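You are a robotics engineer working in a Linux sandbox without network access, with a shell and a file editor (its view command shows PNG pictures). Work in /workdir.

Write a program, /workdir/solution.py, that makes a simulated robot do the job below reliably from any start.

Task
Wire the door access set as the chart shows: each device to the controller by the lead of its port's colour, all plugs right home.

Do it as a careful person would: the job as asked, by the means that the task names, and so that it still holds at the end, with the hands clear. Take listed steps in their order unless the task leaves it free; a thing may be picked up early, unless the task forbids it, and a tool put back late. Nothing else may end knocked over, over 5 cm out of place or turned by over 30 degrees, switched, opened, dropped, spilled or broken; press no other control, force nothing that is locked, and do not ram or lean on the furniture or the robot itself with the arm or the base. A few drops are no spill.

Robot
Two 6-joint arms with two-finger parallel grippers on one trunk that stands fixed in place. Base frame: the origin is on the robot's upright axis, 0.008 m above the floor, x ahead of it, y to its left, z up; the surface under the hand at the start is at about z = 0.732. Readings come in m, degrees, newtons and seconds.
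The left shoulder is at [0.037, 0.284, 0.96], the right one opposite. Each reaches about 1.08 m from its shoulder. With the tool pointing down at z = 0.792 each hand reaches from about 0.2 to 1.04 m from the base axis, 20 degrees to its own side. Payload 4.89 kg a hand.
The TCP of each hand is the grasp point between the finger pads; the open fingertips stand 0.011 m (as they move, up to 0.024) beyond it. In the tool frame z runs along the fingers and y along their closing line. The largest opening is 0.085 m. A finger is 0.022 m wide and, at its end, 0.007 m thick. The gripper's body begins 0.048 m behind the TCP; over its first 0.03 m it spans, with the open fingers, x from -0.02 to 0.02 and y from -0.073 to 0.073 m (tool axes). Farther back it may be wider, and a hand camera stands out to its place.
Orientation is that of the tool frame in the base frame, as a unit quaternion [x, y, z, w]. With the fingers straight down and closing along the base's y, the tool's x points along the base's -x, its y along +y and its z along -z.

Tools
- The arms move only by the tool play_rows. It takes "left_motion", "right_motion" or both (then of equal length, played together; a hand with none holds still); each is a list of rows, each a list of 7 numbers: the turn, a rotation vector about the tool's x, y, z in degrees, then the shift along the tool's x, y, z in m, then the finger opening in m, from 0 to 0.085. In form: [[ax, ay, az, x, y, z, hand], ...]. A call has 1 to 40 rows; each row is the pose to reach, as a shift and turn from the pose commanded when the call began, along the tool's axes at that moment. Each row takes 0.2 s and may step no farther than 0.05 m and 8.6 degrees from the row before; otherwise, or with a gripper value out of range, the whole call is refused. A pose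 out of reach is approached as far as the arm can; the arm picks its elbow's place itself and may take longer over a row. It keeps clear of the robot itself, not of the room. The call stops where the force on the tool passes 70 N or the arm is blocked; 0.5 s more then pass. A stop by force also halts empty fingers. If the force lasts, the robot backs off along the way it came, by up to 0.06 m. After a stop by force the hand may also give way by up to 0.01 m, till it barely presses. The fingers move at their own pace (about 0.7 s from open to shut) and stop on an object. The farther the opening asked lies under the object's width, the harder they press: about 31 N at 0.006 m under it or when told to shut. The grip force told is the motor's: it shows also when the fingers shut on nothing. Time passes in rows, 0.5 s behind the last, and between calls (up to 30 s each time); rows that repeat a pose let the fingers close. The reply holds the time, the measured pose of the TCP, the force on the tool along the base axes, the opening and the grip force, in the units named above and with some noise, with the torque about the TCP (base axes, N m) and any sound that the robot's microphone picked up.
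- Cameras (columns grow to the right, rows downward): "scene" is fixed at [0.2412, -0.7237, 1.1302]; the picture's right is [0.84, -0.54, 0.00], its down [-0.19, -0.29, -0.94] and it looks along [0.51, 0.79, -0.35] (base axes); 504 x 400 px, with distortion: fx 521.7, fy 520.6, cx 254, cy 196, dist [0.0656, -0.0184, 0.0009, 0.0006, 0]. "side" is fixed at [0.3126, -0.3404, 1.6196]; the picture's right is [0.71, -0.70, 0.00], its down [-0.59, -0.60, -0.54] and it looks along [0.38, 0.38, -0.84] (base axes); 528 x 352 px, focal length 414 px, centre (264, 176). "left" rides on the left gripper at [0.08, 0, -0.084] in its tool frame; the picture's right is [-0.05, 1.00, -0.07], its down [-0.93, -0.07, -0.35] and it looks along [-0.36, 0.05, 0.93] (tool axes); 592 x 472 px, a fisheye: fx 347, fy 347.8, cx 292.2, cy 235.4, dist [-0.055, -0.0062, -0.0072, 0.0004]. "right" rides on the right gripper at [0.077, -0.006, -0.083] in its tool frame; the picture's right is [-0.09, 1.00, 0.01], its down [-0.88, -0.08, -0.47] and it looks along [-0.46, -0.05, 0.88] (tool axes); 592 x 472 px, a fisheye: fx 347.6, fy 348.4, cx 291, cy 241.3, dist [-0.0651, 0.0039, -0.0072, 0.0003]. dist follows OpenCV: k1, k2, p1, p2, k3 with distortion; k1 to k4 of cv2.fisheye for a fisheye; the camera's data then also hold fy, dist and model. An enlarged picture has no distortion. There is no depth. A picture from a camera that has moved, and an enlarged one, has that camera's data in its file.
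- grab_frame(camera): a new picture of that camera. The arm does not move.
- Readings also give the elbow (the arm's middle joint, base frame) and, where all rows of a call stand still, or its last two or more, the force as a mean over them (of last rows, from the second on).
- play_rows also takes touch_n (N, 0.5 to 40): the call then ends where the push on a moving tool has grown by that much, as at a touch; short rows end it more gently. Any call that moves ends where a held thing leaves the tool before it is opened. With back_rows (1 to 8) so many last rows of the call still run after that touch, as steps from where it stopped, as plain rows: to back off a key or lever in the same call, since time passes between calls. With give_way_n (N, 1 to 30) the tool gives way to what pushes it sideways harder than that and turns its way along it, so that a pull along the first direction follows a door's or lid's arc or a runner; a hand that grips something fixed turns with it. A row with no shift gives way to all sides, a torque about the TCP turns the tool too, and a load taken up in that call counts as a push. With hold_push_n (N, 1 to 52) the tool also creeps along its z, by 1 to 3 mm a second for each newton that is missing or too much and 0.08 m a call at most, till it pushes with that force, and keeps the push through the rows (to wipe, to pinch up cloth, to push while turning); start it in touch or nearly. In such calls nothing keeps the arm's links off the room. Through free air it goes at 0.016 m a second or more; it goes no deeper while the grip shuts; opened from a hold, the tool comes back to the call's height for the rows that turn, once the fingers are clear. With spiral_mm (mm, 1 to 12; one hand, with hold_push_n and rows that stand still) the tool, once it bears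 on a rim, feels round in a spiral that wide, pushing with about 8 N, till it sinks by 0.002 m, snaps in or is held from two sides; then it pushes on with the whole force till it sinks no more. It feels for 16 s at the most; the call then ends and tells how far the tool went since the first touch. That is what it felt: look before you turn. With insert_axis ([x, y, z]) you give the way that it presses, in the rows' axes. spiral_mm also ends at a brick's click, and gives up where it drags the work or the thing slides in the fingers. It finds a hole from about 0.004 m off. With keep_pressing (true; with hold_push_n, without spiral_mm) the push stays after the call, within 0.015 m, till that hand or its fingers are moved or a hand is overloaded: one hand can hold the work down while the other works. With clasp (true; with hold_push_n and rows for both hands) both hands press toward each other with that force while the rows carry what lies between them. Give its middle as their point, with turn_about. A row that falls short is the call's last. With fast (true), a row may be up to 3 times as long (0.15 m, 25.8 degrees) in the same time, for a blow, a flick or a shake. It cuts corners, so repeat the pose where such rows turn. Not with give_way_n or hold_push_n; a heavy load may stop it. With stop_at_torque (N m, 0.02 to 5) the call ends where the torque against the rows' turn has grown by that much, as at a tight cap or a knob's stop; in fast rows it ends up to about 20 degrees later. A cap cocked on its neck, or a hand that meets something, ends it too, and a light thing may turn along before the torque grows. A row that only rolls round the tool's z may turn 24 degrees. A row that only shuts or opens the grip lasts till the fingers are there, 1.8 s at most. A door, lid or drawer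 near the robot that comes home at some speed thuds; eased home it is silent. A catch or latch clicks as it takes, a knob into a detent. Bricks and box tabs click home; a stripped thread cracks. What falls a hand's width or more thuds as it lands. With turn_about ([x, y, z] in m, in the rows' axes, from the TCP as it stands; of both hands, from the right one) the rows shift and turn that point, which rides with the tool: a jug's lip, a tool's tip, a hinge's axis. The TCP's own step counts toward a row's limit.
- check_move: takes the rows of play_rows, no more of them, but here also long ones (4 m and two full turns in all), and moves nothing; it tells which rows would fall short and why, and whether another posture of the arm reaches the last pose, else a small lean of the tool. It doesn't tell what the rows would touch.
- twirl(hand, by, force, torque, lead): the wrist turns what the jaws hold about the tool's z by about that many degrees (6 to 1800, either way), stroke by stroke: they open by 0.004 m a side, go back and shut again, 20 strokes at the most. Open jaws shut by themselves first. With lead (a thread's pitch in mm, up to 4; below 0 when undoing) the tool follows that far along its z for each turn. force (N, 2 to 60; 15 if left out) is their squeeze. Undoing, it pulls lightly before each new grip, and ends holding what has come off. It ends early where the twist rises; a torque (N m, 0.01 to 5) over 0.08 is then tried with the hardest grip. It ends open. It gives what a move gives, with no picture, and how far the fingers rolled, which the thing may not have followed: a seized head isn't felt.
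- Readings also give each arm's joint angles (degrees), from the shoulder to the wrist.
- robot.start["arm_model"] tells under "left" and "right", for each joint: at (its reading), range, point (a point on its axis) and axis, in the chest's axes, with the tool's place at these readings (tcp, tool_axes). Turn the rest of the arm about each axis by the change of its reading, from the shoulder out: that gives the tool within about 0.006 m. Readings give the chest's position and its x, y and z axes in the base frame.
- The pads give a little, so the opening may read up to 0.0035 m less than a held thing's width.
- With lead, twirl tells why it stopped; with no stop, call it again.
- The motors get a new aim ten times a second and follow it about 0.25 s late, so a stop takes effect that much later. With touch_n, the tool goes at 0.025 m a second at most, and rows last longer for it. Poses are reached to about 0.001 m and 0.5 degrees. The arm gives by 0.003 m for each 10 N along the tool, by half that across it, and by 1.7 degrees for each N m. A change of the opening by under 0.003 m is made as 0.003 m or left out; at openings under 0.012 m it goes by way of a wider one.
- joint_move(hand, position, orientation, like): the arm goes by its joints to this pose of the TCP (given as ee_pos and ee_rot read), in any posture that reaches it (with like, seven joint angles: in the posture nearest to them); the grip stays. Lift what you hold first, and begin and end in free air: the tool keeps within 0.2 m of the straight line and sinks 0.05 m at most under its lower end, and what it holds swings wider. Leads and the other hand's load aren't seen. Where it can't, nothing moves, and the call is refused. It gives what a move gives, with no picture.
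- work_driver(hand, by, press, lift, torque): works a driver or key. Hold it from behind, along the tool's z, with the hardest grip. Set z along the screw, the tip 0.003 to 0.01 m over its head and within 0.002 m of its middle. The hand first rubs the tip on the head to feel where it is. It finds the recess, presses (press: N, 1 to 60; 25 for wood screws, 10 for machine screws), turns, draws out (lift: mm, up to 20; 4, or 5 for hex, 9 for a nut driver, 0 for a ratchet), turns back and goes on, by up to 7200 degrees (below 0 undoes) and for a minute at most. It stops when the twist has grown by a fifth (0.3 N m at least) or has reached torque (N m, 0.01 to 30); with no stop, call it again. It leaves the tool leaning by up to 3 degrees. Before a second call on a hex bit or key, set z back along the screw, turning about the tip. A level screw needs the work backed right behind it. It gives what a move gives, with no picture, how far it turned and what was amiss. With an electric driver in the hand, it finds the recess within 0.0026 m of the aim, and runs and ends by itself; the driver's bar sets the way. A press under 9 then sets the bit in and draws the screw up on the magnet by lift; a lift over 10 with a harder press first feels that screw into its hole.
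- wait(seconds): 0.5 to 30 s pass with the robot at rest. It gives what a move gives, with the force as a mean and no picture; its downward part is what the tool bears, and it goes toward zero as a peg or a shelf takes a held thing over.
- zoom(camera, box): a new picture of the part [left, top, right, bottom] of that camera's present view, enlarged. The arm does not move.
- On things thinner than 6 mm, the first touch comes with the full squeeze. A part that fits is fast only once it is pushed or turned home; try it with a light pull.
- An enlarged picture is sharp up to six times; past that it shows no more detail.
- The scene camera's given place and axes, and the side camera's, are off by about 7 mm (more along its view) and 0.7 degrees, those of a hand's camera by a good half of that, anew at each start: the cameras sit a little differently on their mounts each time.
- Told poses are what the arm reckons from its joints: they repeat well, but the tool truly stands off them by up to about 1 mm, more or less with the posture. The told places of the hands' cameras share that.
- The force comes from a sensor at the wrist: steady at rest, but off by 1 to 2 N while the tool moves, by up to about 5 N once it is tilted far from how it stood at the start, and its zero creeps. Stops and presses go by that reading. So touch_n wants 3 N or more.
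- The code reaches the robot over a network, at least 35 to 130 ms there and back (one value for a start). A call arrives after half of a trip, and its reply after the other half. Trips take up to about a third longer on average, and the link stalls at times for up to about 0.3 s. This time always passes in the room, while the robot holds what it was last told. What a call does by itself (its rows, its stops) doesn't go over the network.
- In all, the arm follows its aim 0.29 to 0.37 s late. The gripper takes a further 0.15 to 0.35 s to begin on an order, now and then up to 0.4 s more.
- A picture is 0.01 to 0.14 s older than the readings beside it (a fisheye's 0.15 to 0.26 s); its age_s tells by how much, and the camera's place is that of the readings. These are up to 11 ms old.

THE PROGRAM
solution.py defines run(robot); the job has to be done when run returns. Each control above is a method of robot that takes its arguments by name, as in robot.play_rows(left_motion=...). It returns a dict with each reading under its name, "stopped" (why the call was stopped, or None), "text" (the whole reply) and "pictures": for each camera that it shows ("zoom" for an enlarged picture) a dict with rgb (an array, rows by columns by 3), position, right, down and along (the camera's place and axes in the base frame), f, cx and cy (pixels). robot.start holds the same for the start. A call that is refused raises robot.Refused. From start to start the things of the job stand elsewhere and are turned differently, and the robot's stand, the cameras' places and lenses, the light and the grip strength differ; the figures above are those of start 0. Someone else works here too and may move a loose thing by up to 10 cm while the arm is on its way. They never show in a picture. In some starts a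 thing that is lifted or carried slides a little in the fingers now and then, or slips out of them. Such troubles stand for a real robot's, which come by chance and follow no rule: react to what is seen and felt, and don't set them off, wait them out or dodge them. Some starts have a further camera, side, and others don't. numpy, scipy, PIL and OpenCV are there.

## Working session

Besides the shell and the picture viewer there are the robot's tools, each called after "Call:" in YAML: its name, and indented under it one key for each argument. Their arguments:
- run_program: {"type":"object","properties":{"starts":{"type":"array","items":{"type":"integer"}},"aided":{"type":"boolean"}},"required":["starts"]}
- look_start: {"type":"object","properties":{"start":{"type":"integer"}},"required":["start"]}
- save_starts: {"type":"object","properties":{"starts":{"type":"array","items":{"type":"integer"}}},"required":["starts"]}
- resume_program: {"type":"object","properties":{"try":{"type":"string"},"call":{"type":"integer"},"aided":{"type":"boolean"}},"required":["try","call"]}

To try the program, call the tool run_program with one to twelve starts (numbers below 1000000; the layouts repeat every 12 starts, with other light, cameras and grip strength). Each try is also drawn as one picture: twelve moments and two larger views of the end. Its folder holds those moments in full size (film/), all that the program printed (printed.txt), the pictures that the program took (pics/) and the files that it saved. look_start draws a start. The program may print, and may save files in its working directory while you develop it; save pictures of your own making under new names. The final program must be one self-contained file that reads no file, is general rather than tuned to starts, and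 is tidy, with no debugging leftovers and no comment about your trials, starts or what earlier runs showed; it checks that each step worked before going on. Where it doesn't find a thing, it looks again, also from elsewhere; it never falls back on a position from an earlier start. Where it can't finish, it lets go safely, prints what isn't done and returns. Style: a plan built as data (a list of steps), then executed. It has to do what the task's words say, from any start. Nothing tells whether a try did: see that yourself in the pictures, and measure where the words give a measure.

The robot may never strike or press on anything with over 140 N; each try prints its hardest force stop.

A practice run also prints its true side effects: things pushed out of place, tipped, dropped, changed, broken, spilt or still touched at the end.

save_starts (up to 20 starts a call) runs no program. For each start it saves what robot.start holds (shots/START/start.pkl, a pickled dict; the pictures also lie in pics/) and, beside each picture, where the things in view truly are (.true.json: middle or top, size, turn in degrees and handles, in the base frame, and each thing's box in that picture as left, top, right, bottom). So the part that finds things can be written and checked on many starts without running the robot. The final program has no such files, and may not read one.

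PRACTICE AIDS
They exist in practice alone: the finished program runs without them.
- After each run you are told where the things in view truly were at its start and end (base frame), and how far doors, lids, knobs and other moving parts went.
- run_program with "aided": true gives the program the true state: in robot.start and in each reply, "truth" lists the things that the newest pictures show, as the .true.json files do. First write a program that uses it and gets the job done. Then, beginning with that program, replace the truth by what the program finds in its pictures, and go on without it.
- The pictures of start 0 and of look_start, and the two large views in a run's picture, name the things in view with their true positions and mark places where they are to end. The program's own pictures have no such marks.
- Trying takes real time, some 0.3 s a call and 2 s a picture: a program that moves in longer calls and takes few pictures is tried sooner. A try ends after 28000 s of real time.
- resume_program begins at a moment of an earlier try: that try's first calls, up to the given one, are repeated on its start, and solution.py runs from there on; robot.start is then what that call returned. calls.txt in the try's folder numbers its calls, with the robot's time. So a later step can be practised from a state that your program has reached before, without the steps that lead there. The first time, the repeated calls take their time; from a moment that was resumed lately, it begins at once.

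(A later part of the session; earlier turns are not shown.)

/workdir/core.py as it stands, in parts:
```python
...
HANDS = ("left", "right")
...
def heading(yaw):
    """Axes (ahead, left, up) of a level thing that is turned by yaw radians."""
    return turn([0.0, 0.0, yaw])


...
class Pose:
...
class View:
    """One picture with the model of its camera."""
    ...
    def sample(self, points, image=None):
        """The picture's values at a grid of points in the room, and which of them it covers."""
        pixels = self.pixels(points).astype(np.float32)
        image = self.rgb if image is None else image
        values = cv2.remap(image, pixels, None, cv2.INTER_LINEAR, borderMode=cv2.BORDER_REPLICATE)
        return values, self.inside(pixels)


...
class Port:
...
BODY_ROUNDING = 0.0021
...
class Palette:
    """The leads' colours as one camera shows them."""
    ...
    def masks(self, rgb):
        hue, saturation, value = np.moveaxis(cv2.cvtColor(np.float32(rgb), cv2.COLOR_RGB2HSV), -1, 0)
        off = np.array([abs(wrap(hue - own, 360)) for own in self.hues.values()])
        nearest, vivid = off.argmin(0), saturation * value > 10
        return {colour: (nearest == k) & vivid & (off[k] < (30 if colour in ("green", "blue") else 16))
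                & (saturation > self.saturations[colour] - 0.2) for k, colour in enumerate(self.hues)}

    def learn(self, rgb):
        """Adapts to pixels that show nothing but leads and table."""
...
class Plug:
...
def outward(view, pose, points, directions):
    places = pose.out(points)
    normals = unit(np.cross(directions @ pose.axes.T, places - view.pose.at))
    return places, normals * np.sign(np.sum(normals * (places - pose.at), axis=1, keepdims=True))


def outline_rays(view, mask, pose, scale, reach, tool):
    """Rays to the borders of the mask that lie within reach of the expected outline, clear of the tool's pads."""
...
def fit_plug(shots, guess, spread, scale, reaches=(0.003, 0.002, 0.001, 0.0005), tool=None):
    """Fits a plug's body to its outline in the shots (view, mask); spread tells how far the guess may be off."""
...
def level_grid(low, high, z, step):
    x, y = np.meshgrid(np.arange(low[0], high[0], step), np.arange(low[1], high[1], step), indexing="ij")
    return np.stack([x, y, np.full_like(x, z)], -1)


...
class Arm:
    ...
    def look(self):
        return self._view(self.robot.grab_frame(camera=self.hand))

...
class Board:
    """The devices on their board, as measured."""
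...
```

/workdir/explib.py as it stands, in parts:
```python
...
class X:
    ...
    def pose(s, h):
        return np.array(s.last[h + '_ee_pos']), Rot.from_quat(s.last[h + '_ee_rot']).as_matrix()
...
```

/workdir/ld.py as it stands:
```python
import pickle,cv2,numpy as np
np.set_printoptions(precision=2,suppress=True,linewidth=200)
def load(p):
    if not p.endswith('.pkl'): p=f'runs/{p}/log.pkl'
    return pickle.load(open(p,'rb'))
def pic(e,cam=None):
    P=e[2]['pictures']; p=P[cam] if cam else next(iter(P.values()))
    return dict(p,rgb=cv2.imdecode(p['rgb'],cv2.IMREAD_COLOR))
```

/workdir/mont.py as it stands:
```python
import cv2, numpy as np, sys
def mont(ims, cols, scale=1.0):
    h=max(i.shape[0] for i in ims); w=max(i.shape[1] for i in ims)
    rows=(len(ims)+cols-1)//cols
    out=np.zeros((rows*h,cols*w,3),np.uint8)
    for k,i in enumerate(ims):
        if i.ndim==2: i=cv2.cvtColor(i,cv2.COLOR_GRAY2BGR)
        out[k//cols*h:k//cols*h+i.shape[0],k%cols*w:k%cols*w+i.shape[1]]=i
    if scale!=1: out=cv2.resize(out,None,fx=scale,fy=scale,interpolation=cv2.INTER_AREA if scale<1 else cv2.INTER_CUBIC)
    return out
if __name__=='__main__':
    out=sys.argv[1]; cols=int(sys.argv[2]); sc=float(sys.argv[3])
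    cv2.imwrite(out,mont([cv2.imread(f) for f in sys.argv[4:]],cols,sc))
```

View /workdir/v/a.png

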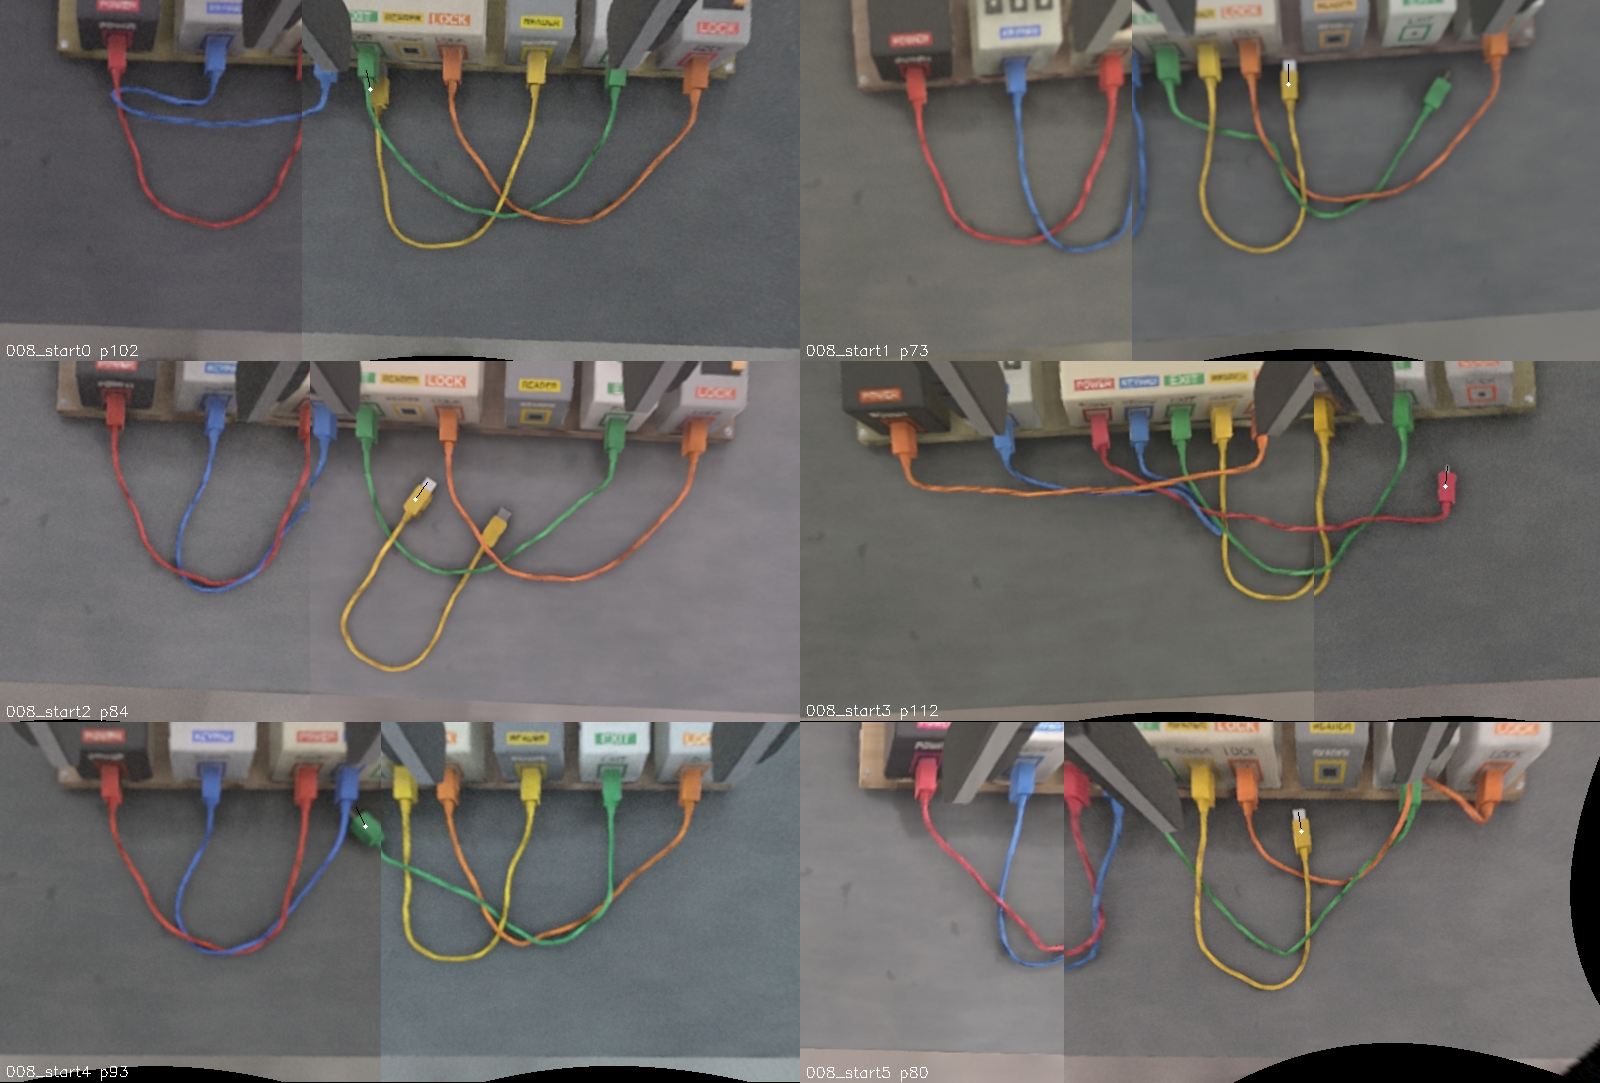

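```bash
cd /workdir && cat > mv.py <<'E'
# montage of logged pictures from several runs: mv.py cols scale RUN:i,j,k ...
import sys
from ld import *
from mont import mont
ims=[]
for a in sys.argv[3:]:
    run,sel=a.split(':'); L=load(run); I=[i for i,e in enumerate(L) if e[0] in('zoom','grab_frame')]
    for k in eval(f'[{sel}]'):
        im=pic(L[I[k]])['rgb'][::-1,::-1,::-1].copy(); im=np.uint8(255*(im/255.)**0.75); cv2.putText(im,f'{run} {k}',(5,25),0,0.9,(255,255,255),2); ims.append(im)
cv2.imwrite('v/a.png',mont(ims,int(sys.argv[1]),float(sys.argv[2])))
E
python3 mv.py 4 0.65 008_start1:33,34,35,36 008_start2:76,77,78,87; grep -E " p3[3-6] " runs/008_start1/notes.txt | cut -c1-130|grep -v STOP;  grep -E " p7[6-8] " runs/008_start2/notes.txt | cut -c1-130; echo; grep -E " p7[3-8] " runs/008_start5/notes.txt | cut -c1-130
```

```text
89 p33 examine q 0.42 cost 0.4 at [-2.0, 0.0, -0.0] open 26.0
92 p34 flatfit q 0.65
92 p34 approach q 0.69 moved [-0.7, -0.0, 4.0] z 4.5 ypr [-68.5, 18.8, 1.0]
96 p34 down off [1.0, -0.2, 0.2] F [ 0.  -0.4  0. ] w 26.4
97 p34 shut w 15.5 F [ 0.1 -0.3  0.5] held [-2.2, -0.9, 20.4] grip 37.7
105 p34 carry w 15.5 F [-0.4 -1.1  0.9] 
105 p35 hold q 0.50 by [-0.1, 0.6, -0.1] [0.0, 0.2, -0.0]
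112 p35 push 14.1:1 13.9:15 13.9:22 side [-2.  4.] NOSNAP
114 p36 hold q 0.50 by [-0.1, 0.2, -0.1] [0.0, 0.2, -0.0]
127 p36 SPIRAL [6.4, 0.6, -4.2] stopped in row 5 (right hand): it sank and bears again, or is held from two sides; the commanded p
144 p36 push 10.1:11 10.1:19 10.0:27 9.8:33 9.7:40 9.5:44 8.4:47 6.6:48 4.8:48 2.8:48 1.0:48 -0.7:49 -2.8:49 -5.2:48 side [-2.  7.
404 p76 examine q 0.85 cost 1.3 at [-5.0, -1.0, 0.0] open 24.0
406 p77 flatfit q 0.53
406 p77 approach q 0.59 moved [5.0, -0.5, -6.7] z -6.4 ypr [6.5, -20.5, -8.6]
411 p77 down off [0.1, -0.0, 0.8] F [ 0.1 -0.4  0.6] w 24.4
412 p77 shut w 15.6 F [-0.5 -0.5  0.2] held [-4.5, 1.0, 27.7] grip 37.3
420 p77 carry w 15.2 F [-0.4  0.1 -0.4] 
420 p78 hold q 0.41 by [1.0, 0.1, 1.3] [-0.0, -1.0, 0.0]
442 p78 push 11.8:-0 8.7:-0 5.9:2 5.7:15 5.5:19 5.1:24 4.7:30 4.3:33 2.2:35 0.7:35 -1.4:35 -2.6:34 -3.6:33 -4.0:35 -4.0:52 side [-

363 p73 flatfit q 0.58
363 p73 approach q 0.58 moved [0.3, -0.4, -1.0] z -0.1 ypr [42.1, 0.3, 0.2]
367 p73 down off [-0.4, 0.5, 0.5] F [-0.8 -0.5  0.8] w 25.7
369 p73 shut w 16.0 F [-0.8 -1.   0.3] held [-2.7, -0.6, 20.8] grip 39.9
376 p73 carry w 16.0 F [-1.4 -0.5  0.1] 
376 p74 hold q 0.53 by [-0.0, 0.1, 0.0] [0.0, 0.2, -0.1]
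386 p74 push 12.3:-0 10.0:4 6.5:5 5.3:11 3.9:15 3.8:21 -0.3:14! -0.4:18 side [-3.  4.] 
393 p76 loose y0.69
393 p76 choose yellow port of the device right lean 0.2 direct True at [ 0.854 -0.094] yaw 36 | y6.0
396 p77 examine q 0.60 cost 442.8 at [0.0, 1.6, -0.0] open 22.8
396 p77 cablegrip cost 16.5 at [-88.9, 2.0, -0.3] open 13.0
399 p78 flatfit q 0.57
399 p78 approach q 0.57 moved [0.3, 0.1, 0.0] z 0.4 ypr [62.8, -6.0, 0.8]
404 p78 down off [0.5, 0.2, 3.5] F [ 1.  -0.9  3.5] w 12.8
405 p78 shut w 2.7 F [ 0.  -0.7  3. ] held [-87.7, 1.6, 39.7] grip 39.9
405 p78 layout by [-63.6, -45.6, -0.4]
412 p78 carry w 2.7 F [ 3.3 -2.2 -0.1] stopped in row 10 (right hand): the force on the tool changed by as much as was asked; the 
420 p78 STOP stopped in row 6 (right hand): the force on the tool passed its limit at 87 N (the readings are from after the stop);
```

View /workdir/v/a.png

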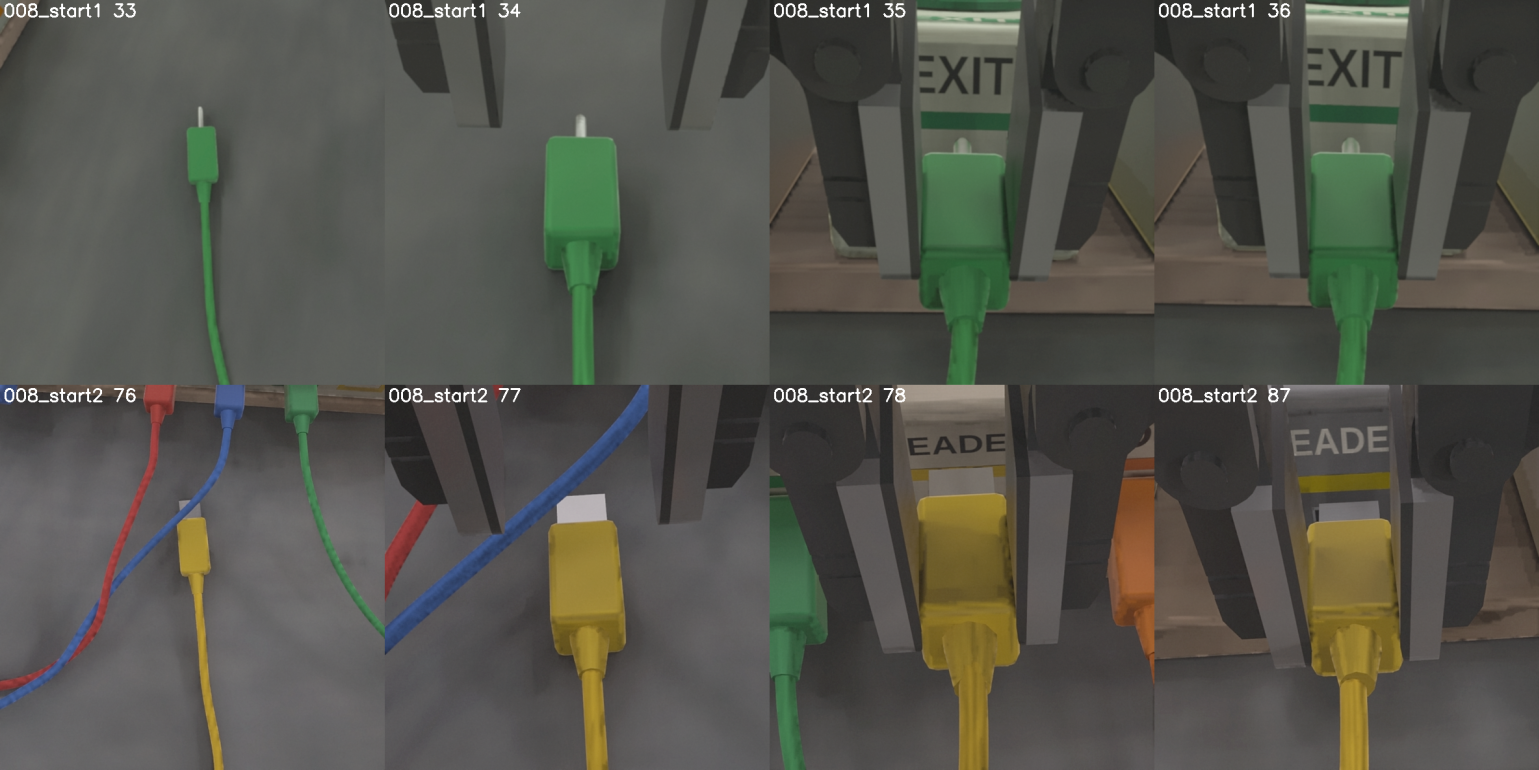

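```bash
cd /workdir && cat > ds.py <<'E'
from ld import *
from core import *
def cases(run):
    L=load(run); n=[e[1] for e in L if e[1].get('tag')=='ports'][0]
    ports=[Port(c,Pose(a,R),o) for c,o,a,R in n['ports']]; board=Board(ports,n['scale']); pals={h:Palette() for h in HANDS}; learned=set()
    out=[]; cur=None; pn=-1; insurvey=False
    for e in L:
        if e[0]=='play_rows': rd=e[2]
        if e[0] in('zoom','grab_frame'):
            pn+=1; h=e[1]['camera']; v=View(pic(e),h,n['fixes'][h]); v.pn=pn
            v.tool=Pose(np.array(rd[h+'_ee_pos']),Rotation.from_quat(rd[h+'_ee_rot']).as_matrix())
            if e[0]=='grab_frame' and h not in learned:
                learned.add(h); f=board.pose.at[0]; g=level_grid((f-0.36,-0.08 if h=='left' else -0.66),(f-0.05,0.66 if h=='left' else 0.08),board.table,0.001); rgb,seen=v.sample(g); pals[h].learn(rgb*seen[...,None])
            if cur is not None and e[0]=='zoom': cur['views'].append(v)
        t=e[1].get('tag')
        if t=='survey': cur=None
        if t=='loose': loose=e[1]['plugs']
        if t=='choose':
            tx=e[1]['text']; at=np.array(tx.split('[')[1].split(']')[0].split(),float); c=min(loose,key=lambda p:np.linalg.norm(p[1][:2]-at))
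            cur=dict(plug=Plug(c[0],Pose(c[1],heading(c[2]))),views=[],notes={}); out.append(cur)
        if t and cur is not None: cur['notes'].setdefault(t,dict(e[1],view=v,rd=rd))
    shot=lambda v,col:(v,np.float32(pals[v.hand].masks(cv2.GaussianBlur(v.rgb,(0,0),1))[col]))
    return out,board,shot,pals
E
cat > t11.py <<'E'
from ds import *
for s in range(6):
    C,board,shot,_=cases(f'008_start{s}'); print('start',s,'scale %.3f'%board.scale); R={}
    for c in C:
        if 'approach' not in c['notes']: continue
        col=c['plug'].colour
        for k,v in enumerate(c['views'][:2]):
            sh=shot(v,col); q=fit_plug([sh],c['plug'] if k==0 else q,[.003,.003,1e-6,1e-6,1e-6,.1],board.scale,(0.004,0.003,0.002,0.001))
            pts,dirs,rays,n=outline_rays(*sh,q.pose,board.scale,0.001,None)
            if len(pts)<0.7*n: break
            pl,no=outward(v,q.pose,pts,dirs); r=(np.sum(no*rays,1)*np.linalg.norm(pl-v.pose.at,axis=1)-BODY_ROUNDING*board.scale)*1000
            f=lambda ax,o:sum(np.median(r[(abs(dirs[:,ax])>0.9)&(pts[:,o]*sg>0)]) for sg in(1,-1))
            R.setdefault(col,[[],[]])[k].append((f(1,0),f(0,1)))
    for col,(a,b) in R.items(): print('  ',col.ljust(7),' '.join('%.2f/%.2f'%x for x in a[:3]),' | ',' '.join('%.2f/%.2f'%x for x in b[:3]))
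E
python3 t11.py 2>/dev/null
```

```text
start 0 scale 0.981
   blue    0.00/0.18 -0.01/0.16  |  -0.14/-0.01 -0.07/0.01
   red     -0.05/0.07 -0.04/0.04  |  0.03/-0.01 0.01/0.01
   green   0.10/0.19 0.22/0.14  |  -0.13/0.07 0.11/0.04
   orange  -0.06/0.06 0.01/0.17  |  -0.06/-0.02 -0.16/0.01
   yellow  0.16/0.37  |  -0.08/0.18
start 1 scale 0.968
   green   0.34/0.52 0.45/0.55  |  0.02/-0.04 0.24/0.09
   blue    0.17/0.25 -0.09/0.23  |  -0.05/0.14 -0.23/-0.04
   red     0.53/0.36 0.32/0.47  |  0.13/0.06 -0.15/-0.04
   orange  0.47/0.54 0.48/0.59  |  0.04/-0.02 -0.23/-0.03
   yellow  0.25/0.45  |  -0.27/-0.01
start 2 scale 0.959
   green   -0.16/-0.02 -0.08/0.01  |  -0.12/-0.13 -0.10/-0.13
   orange  0.31/0.04 0.03/0.18 0.75/0.24  |  0.10/0.03 -0.12/0.26
   blue    -0.12/0.02 -0.01/0.05  |  0.06/0.02 -0.08/-0.01
   red     0.19/0.12 0.30/-0.03 -0.05/-0.03  |  0.10/-0.01 -0.40/-0.05 -0.06/-0.01
   yellow  -0.07/0.08 0.56/0.39 0.31/0.12  |  -0.03/0.00 -0.88/0.45 -0.85/0.21
start 3 scale 0.964
   blue    0.06/0.24 0.18/0.38 -0.03/0.32  |  -0.17/-0.04 -0.01/-0.00 0.01/0.01
   yellow  0.05/0.13 0.22/0.18  |  -0.03/0.01 -0.04/0.02
   green   0.24/0.19 0.14/0.09  |  -0.20/0.04 0.09/0.18
   red     -0.00/0.21 0.08/0.12 nan/0.49  |  0.13/0.03 0.02/-0.02 0.18/0.62
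   orange  0.15/0.12 0.79/0.71  |  -0.06/-0.03 -0.29/0.61
start 4 scale 0.981
   blue    0.04/0.36 -0.01/0.40  |  0.01/0.27 -0.24/-0.01
   red     -0.11/0.01 0.15/-0.11  |  0.01/0.06 -0.27/0.08
   yellow  -0.40/0.10 -0.18/0.18  |  -0.14/-0.03 -0.12/0.04
   orange  -0.27/-0.01 -0.21/0.02  |  0.00/0.00 -0.14/-0.12
   green   0.16/0.29 0.44/0.35 -0.00/0.35  |  0.14/0.06 -0.53/0.21 0.01/0.08
start 5 scale 0.997
   orange  0.05/0.28 0.11/0.32  |  0.09/0.03 0.10/0.05
   yellow  0.43/0.55 0.20/0.42 0.04/0.51  |  0.02/0.07 -0.10/-0.01 -0.45/0.14
   blue    -0.23/-0.01 -0.28/-0.03  |  -0.11/-0.05 -0.04/-0.03
   green   0.57/0.57  |  0.06/0.05
   red     0.04/0.06 -0.05/0.05  |  -0.01/-0.02 0.02/-0.01
```

```bash
cd /workdir && cat > lg.py <<'E'
import sys
from ld import *
L=load(sys.argv[1]); h=sys.argv[2]
for e in L:
    if e[0]=='play_rows' and float(sys.argv[3])<e[2]['clock']<float(sys.argv[4]): print(e[2]['clock'],e[2][h+'_ee_pos'],e[2][h+'_contact_force'],e[2][h+'_width'],len(e[1].get(h+'_motion',[])),e[1].get('touch_n'),(e[2]['stopped'] or '')[:70])
E
python3 lg.py 008_start5 right 403 424; grep -E " p(7[4-9]|8[0-9]|9[0-6]) " runs/008_start4/notes.txt | grep -vE "loose|flatfit"| cut -c1-125; python3 mv.py 4 0.65 008_start5:77,78 008_start4:77,78,81,82,85,86,89,90,91,94
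```

```text
403.5 [0.8114, -0.1804, 0.7688] [1.0, -0.9, 3.5] 0.0128 12 5 stopped in row 12 (right hand): the force on the tool changed by as mu
405.0 [0.8104, -0.1806, 0.7677] [0.0, -0.7, 3.0] 0.0027 2 None 
411.9 [0.7147, -0.1885, 0.7964] [3.3, -2.2, -0.1] 0.0027 10 10 stopped in row 10 (right hand): the force on the tool changed by as mu
413.9 [0.7151, -0.188, 0.7757] [4.5, -3.0, 1.1] 0.0027 7 6 
416.3 [0.7168, -0.1884, 0.7772] [1.7, -1.4, 0.6] 0.0139 2 None 
417.8 [0.7124, -0.19, 0.8378] [18.6, 0.5, -7.5] 0.0145 4 None 
419.5 [0.7577, -0.1985, 0.9225] [2.0, 0.0, 2.6] 0.0852 10 None stopped in row 6 (right hand): the force on the tool passed its limit 
422.3 [0.8677, -0.1973, 0.839] [-0.8, 0.4, 0.1] 0.0852 8 None 
393 p74 hold q 0.64 by [-0.8, -0.2, -0.2] [-0.0, -1.9, 0.0]
406 p74 push 13.1:0 11.2:5 9.8:10 6.4:13 5.4:17 4.9:20 1.7:16! 1.3:17 side [-1.  5.] 
413 p76 choose green port of the controller right lean 0.2 direct True at [ 0.84  -0.135] yaw 0 | g0.6
416 p77 examine q 0.76 cost 15.7 at [-11.0, 1.0, -0.0] open 24.0
416 p77 cablegrip cost 5.6 at [-28.6, -0.2, -1.4] open 13.0
419 p78 approach q 0.73 moved [0.0, -0.1, -0.4] z 0.9 ypr [-2.4, 6.1, 0.5]
422 p78 down off [0.5, -0.2, 1.4] F [ 0.7 -1.7  4.8] w 13.6
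424 p78 shut w 4.3 F [-0.2 -1.8  5.6] held [-27.7, -1.2, 27.3] grip 31.2
424 p78 layout by [-45.1, -31.8, -0.9]
426 p78 STOP stopped in row 2 (right hand): the held thing left the tool; the commanded pose is now the measured one
426 p78 carry w 4.1 F [ 4.1 -2.4  2. ] stopped in row 2 (right hand): the held thing left the tool; the commanded pose is now
434 p80 choose green port of the controller right lean 0.2 direct True at [ 0.836 -0.131] yaw 6 | g4.5
437 p81 examine q 0.78 cost 6.6 at [-11.0, 0.6, 0.0] open 20.8
440 p82 approach q 0.77 moved [0.2, -0.0, -1.0] z 0.4 ypr [8.1, 4.6, -0.1]
443 p82 down off [-3.7, -0.4, 18.9] F [-1.5 -0.9 -0.1] w 20.3
447 p84 choose green port of the controller right lean 0.2 direct True at [ 0.836 -0.13 ] yaw 12 | g4.2
451 p85 examine q 0.68 cost 8.3 at [-11.0, 1.6, 0.0] open 22.8
451 p85 cablegrip cost 7.1 at [-80.2, 4.8, -1.0] open 13.0
454 p86 approach q 0.63 moved [0.2, -0.3, -1.5] z -0.4 ypr [11.2, 0.8, -4.1]
458 p86 down off [-0.2, -0.2, 2.5] F [-0.7 -1.7  0.8] w 12.5
460 p86 shut w 2.9 F [-0.5 -1.2 -0.3] held [-79.5, 3.2, 38.3] grip 32.6
460 p86 layout by [-46.7, -38.6, 0.4]
462 p86 carry w 2.9 F [5.  0.  1.1] stopped in row 4 (right hand): the force on the tool changed by as much as was asked; the
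471 p88 choose green port of the controller right lean 0.2 direct True at [ 0.807 -0.12 ] yaw 18 | g6.7
474 p89 examine q 0.86 cost 2.5 at [-0.0, 1.6, -0.0] open 22.8
477 p90 approach q 0.85 moved [0.3, -0.1, -1.2] z -0.9 ypr [22.8, 0.2, 2.4]
480 p90 down off [0.1, -0.7, 2.8] F [ 1.8 -2.1  1.9] w 22.0
482 p90 shut w 15.7 F [ 2.4 -2.4  2.5] held [-0.3, -1.6, 23.6] grip 33.0
491 p90 carry w 15.7 F [-0.7 -1.2 -0.4] 
491 p91 hold q 0.20 by [1.8, 0.4, 1.7] [0.0, 1.7, 0.0]
501 p93 choose green port of the controller left lean 0.2 direct True at [0.836 0.017] yaw 24 | g7.7
505 p94 examine q 0.72 cost 0.4 at [-2.0, -0.0, -0.0] open 26.0
507 p95 approach q 0.76 moved [-0.8, 0.4, 3.1] z 4.2 ypr [33.1, 19.4, 3.5]
511 p95 down off [0.2, -0.1, -0.1] F [ 0.5  0.8 -0.7] w 26.4
513 p95 shut w 15.7 F [ 0.4  0.8 -0.3] held [-2.7, 0.3, 20.3] grip 33.4
518 p95 carry w 15.7 F [ 0.6  0.7 -0.9] 
518 p96 hold q 0.80 by [0.3, -0.3, 0.5] [0.0, 0.5, -0.1]
530 p96 push 12.7:-0 10.0:3 7.1:4 5.1:9 2.1:11 -0.2:11! -0.2:15 side [4. 2.] 
```

View /workdir/v/a.png

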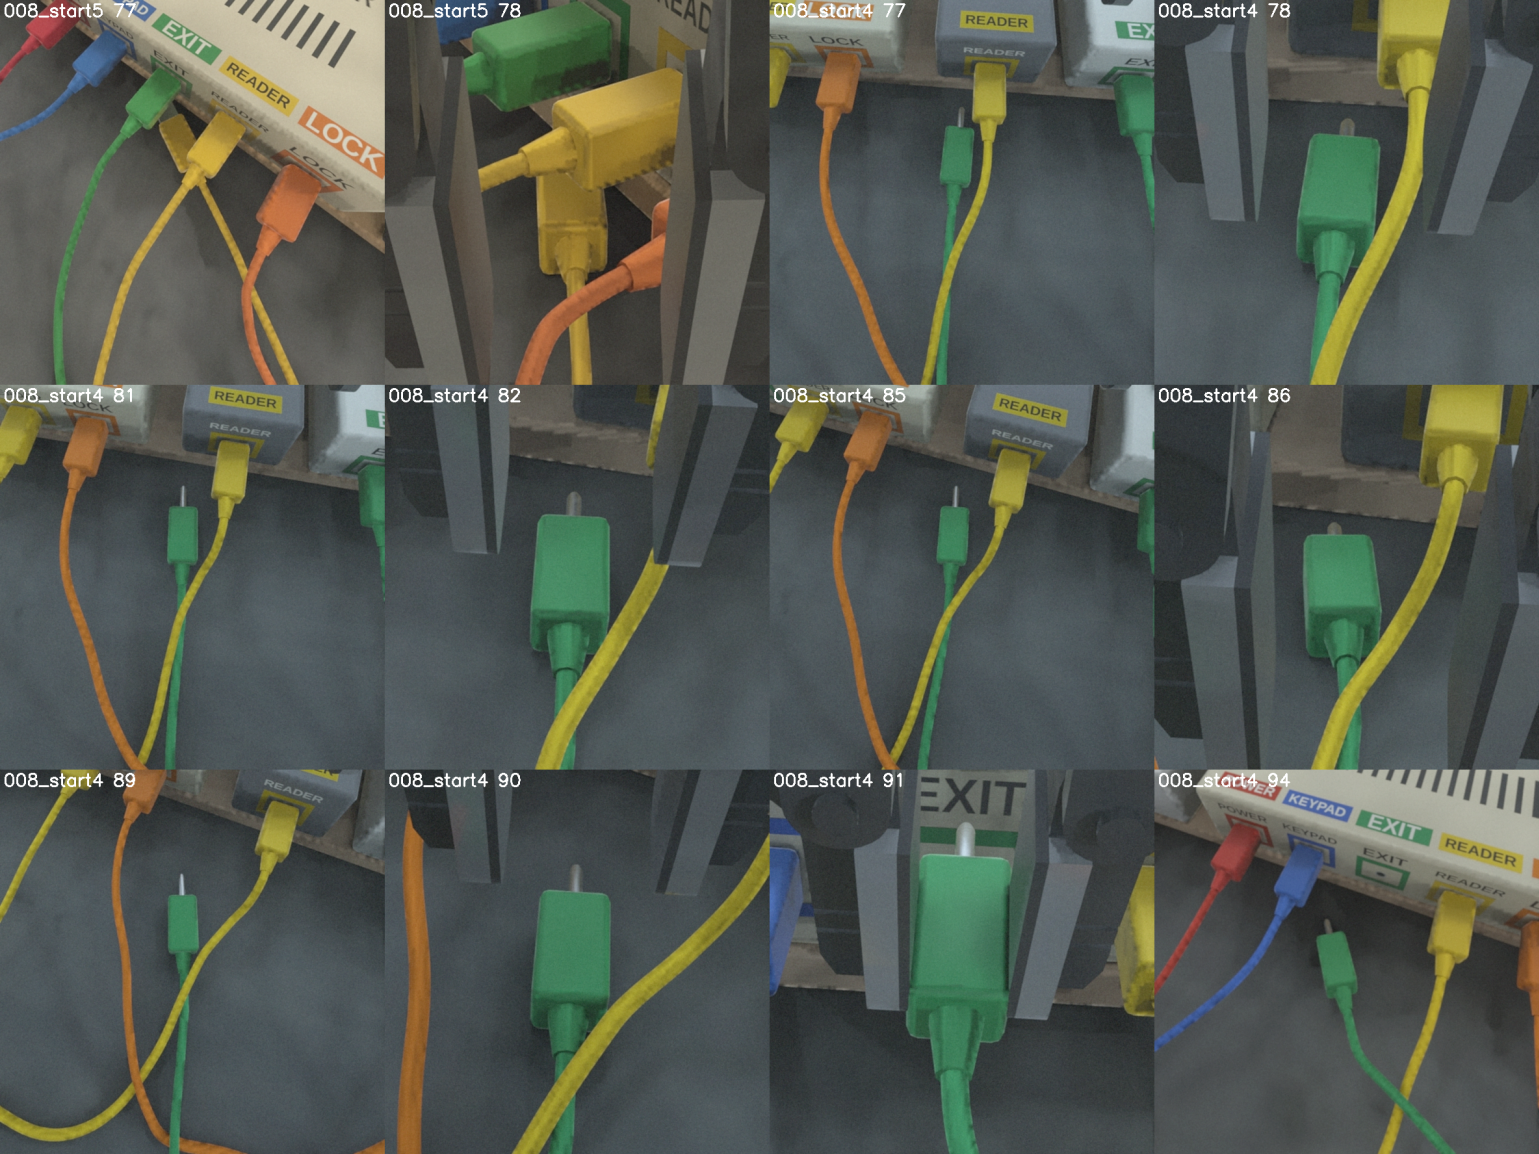

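```bash
cd /workdir && python3 sv.py 3 "008_start4:[0,2,4,5,6,7,8,9]" "008_start5:[0,1,2,3,4,7,8]"
```

```text
(no output)
```

View /workdir/v/a.png

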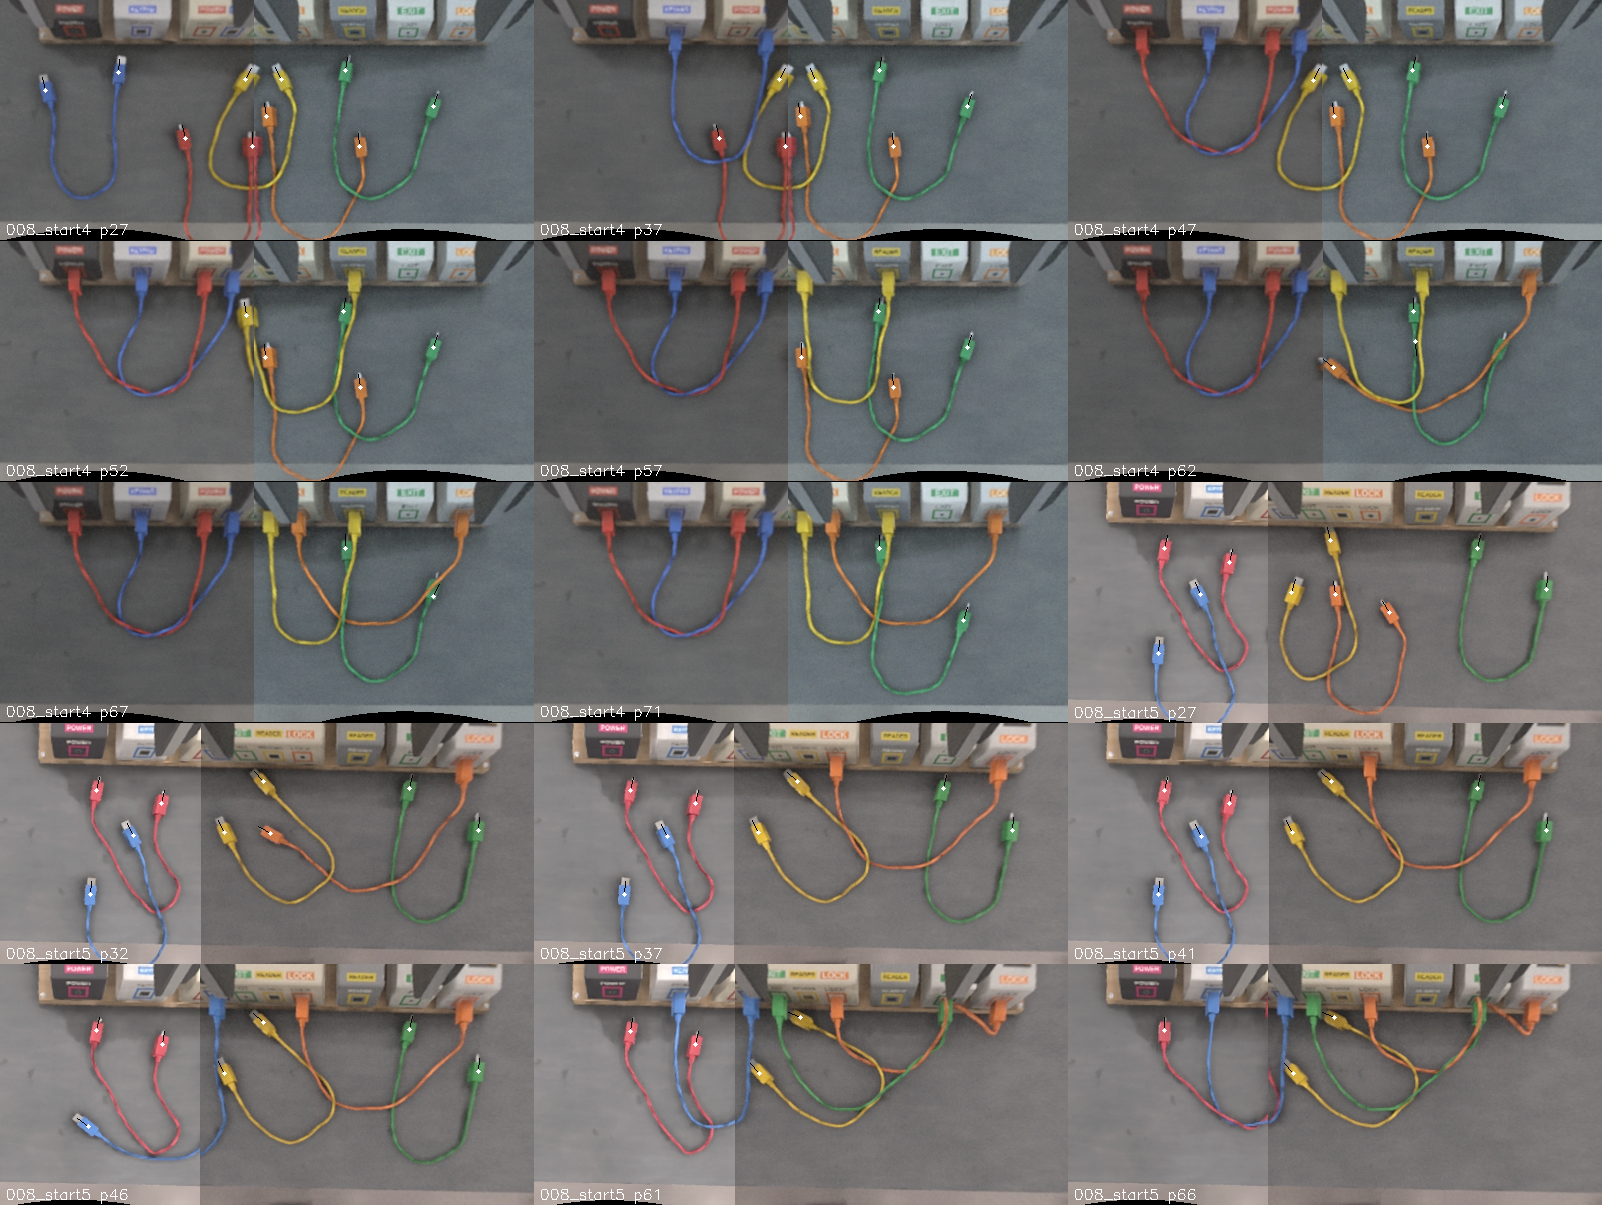

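```bash
cd /workdir && for s in 0 1 2 3 4 5; do grep inspect runs/008_start$s/notes.txt | sed -E 's/.*snap (.).* q ([0-9.]+) \[([-0-9.]+), ([-0-9.]+),.*/\1\2:\3,\4/' | tr '\n' ' '; echo; done; grep -B7 "1.3:50" runs/008_start5/notes.txt | cut -c1-110; grep -h approach runs/008_start*/notes.txt | sed -E 's/.* q ([0-9.]+).* z ([-0-9.]+) ypr \[[-0-9.]+, ([-0-9.]+), ([-0-9.]+)\]/\2,\3,\4/' | tr '\n' ' '; echo; grep -B4 "down off" runs/008_start3/notes.txt | head -12 | cut -c1-130; grep -A5 " p37 choose" runs/008_start5/notes.txt | cut -c1-130
```

```text
T0.71:3.1,-0.4 T0.87:-0.3,0.0 T0.87:-0.4,-0.4 T0.86:-0.4,0.1 T0.81:-0.5,0.3 T0.82:1.5,0.0 T0.78:1.5,0.0 T0.87:-0.3,0.2 T0.88:-0.1,-0.1 
T0.74:2.4,-0.6 T0.85:-0.8,-0.5 T0.87:-0.3,-0.0 T0.86:-0.6,-0.5 T0.88:-0.4,-0.2 T0.81:1.3,-0.2 T0.81:1.5,0.0 T0.82:1.6,-0.2 F0.15:1.2,-0.0 T0.83:0.3,0.2 
T0.76:2.6,0.3 T0.86:0.1,0.0 T0.81:0.1,-0.1 T0.87:0.3,0.9 T0.88:0.2,0.1 F0.15:1.8,0.0 T0.83:2.1,-0.2 T0.81:1.9,0.3 T0.86:-0.2,-0.1 T0.87:0.0,0.1 
T0.73:2.8,-0.6 T0.87:-0.2,-0.9 T0.85:-1.6,-1.6 T0.87:-0.3,0.1 T0.87:0.0,-0.2 T0.86:-0.5,-0.2 T0.83:1.6,0.5 T0.85:-0.2,-0.2 T0.86:-0.3,-0.1 
T0.80:1.4,-0.5 T0.86:-0.4,-0.2 T0.84:-0.2,-0.2 T0.86:-1.2,0.6 T0.87:-0.2,-0.2 T0.86:0.1,0.1 T0.85:-0.7,-0.3 T0.86:-0.5,0.6 T0.88:-0.4,-0.3 T0.84:-0.3,0.8 
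T0.81:-0.4,-0.2 T0.85:-0.6,-0.1 T0.87:0.1,-0.0 T0.87:-0.1,-0.3 T0.78:-0.1,0.1 T0.79:0.2,0.2 T0.78:-1.1,-0.8 T0.85:-0.4,0.3 T0.35:1.7,0.0 T0.81:-0.5,1.5 
250 p57 examine q 0.34 cost 12.2 at [0.0, -0.6, -0.0] open 20.8
253 p58 flatfit q 0.22
253 p58 approach q 0.36 moved [-3.8, 0.5, -1.3] z -1.5 ypr [-66.6, 9.4, -0.5]
257 p58 down off [-0.7, 0.0, -0.5] F [-1.2  0.8  0.2] w 20.4
259 p58 shut w 16.0 F [-0.3  0.8  0.6] held [-0.8, 1.0, 21.0] grip 39.7
266 p58 carry w 16.0 F [-2.5 -0.4  0.3] 
266 p59 hold q 0.58 by [-1.9, 0.1, 0.1] [-0.0, -10.0, 0.0]
284 p59 push 13.5:0 10.3:2 7.1:4 4.5:8 2.8:13 2.4:16 1.8:21 1.4:28 1.3:34 0.7:39 -0.1:41 -0.9:45 -1.3:50 -1.9:
0.0,1.0,0.1 0.0,0.6,-0.1 -0.3,0.1,0.1 -0.5,-0.2,-0.1 0.6,1.7,0.1 0.2,0.0,-0.2 0.1,0.5,0.6 -0.3,1.3,0.4 1.2,6.9,0.7 -0.8,-1.5,3.2 4.5,18.8,1.0 1.1,1.4,-1.8 2.3,12.6,-1.0 -0.1,2.0,0.1 0.2,1.0,0.5 -0.1,-0.1,-0.2 0.9,9.4,0.3 1.3,11.1,-0.1 -0.4,1.2,0.2 -0.5,-0.2,-0.5 -0.3,0.4,0.2 0.1,-0.2,-0.6 1.5,6.6,0.3 1.7,8.7,-0.4 -0.4,-1.1,-2.0 -0.2,-0.1,-1.6 0.2,0.6,0.3 -0.1,1.9,-0.5 -0.1,0.3,0.0 -6.4,-20.5,-8.6 2.9,11.2,-0.3 0.7,1.4,-0.7 -0.2,1.2,0.0 -0.2,-0.2,-0.0 0.1,0.1,0.1 -0.3,0.2,-0.3 -0.1,0.4,-0.1 -0.1,2.2,0.1 0.8,0.5,0.8 0.6,0.0,0.5 -0.1,-0.1,0.6 15.9,-5.3,7.4 12.0,-5.4,18.0 8.7,0.9,12.5 2.9,9.6,1.4 2.7,3.7,14.1 -0.4,1.3,-0.1 3.9,17.4,4.2 0.0,-0.7,1.8 1.1,-0.6,13.0 2.1,1.9,7.9 1.7,0.5,11.8 0.3,1.3,1.1 -0.6,0.7,0.3 0.3,0.2,0.4 -0.2,1.2,0.0 -0.3,0.5,-0.2 -0.4,0.8,-0.5 -0.5,-0.5,-0.6 -0.3,0.3,-0.4 0.4,-0.6,1.4 0.5,2.7,-0.1 0.9,6.1,0.5 0.4,4.6,-0.1 -0.4,0.8,-4.1 -0.9,0.2,2.4 4.2,19.4,3.5 -0.1,-0.5,-0.1 0.5,0.5,0.1 2.4,8.8,-1.1 -0.1,0.6,0.4 -0.1,-0.6,0.0 0.4,3.6,0.1 -1.5,9.4,-0.5 0.0,0.1,-0.4 -0.1,-0.1,-0.2 -0.1,0.3,0.2 0.4,-6.0,0.8 0.4,-1.0,-0.0 
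38 p27 choose blue port of the controller left lean 0.2 direct True at [0.78  0.402] yaw 24 | r10.9 r5.4 o8.5 o14.0 y9.0 y3.5 g6.5
43 p28 examine q 0.66 cost 0.4 at [-2.0, -0.0, 0.0] open 26.0
45 p29 flatfit q 0.70
45 p29 approach q 0.70 moved [0.3, -0.3, -1.2] z -0.2 ypr [26.2, 1.2, 0.0]
49 p29 down off [0.4, 0.7, -0.5] F [-1.2 -1.1 -0.4] w 26.0
--
82 p32 choose blue port of the device left lean 0.2 direct True at [0.827 0.442] yaw 48 | r13.7 r7.3 o7.1 o12.6 y9.0 y3.5 g6.4 g11
87 p33 examine q 0.46 cost 1.3 at [-5.0, 1.6, -0.0] open 22.8
90 p34 flatfit q 0.59
90 p34 approach q 0.59 moved [0.2, -0.0, -0.9] z -0.2 ypr [45.8, -0.2, -0.0]
93 p34 down off [-1.0, -0.4, 7.6] F [-0.5 -0.7  0.1] w 23.9
--
112 p37 choose yellow port of the device right lean 0.2 direct True at [ 0.848 -0.094] yaw 48 | r3.9 r3.4 y7.2 y1.9 g3.0 g8.5 b7.8
116 p38 examine q 0.55 cost 0.6 at [-2.0, 1.0, -0.0] open 24.0
118 p39 flatfit q 0.68
118 p39 approach q 0.70 moved [-0.4, -0.0, 1.5] z 2.4 ypr [45.0, 8.8, -1.1]
122 p39 down off [-0.6, -1.3, 8.7] F [-0.7 -0.7  0.3] w 24.0
126 p41 loose r1.00 r1.00 y0.99 y0.93 g0.99 g0.98 b1.00 b0.99
```

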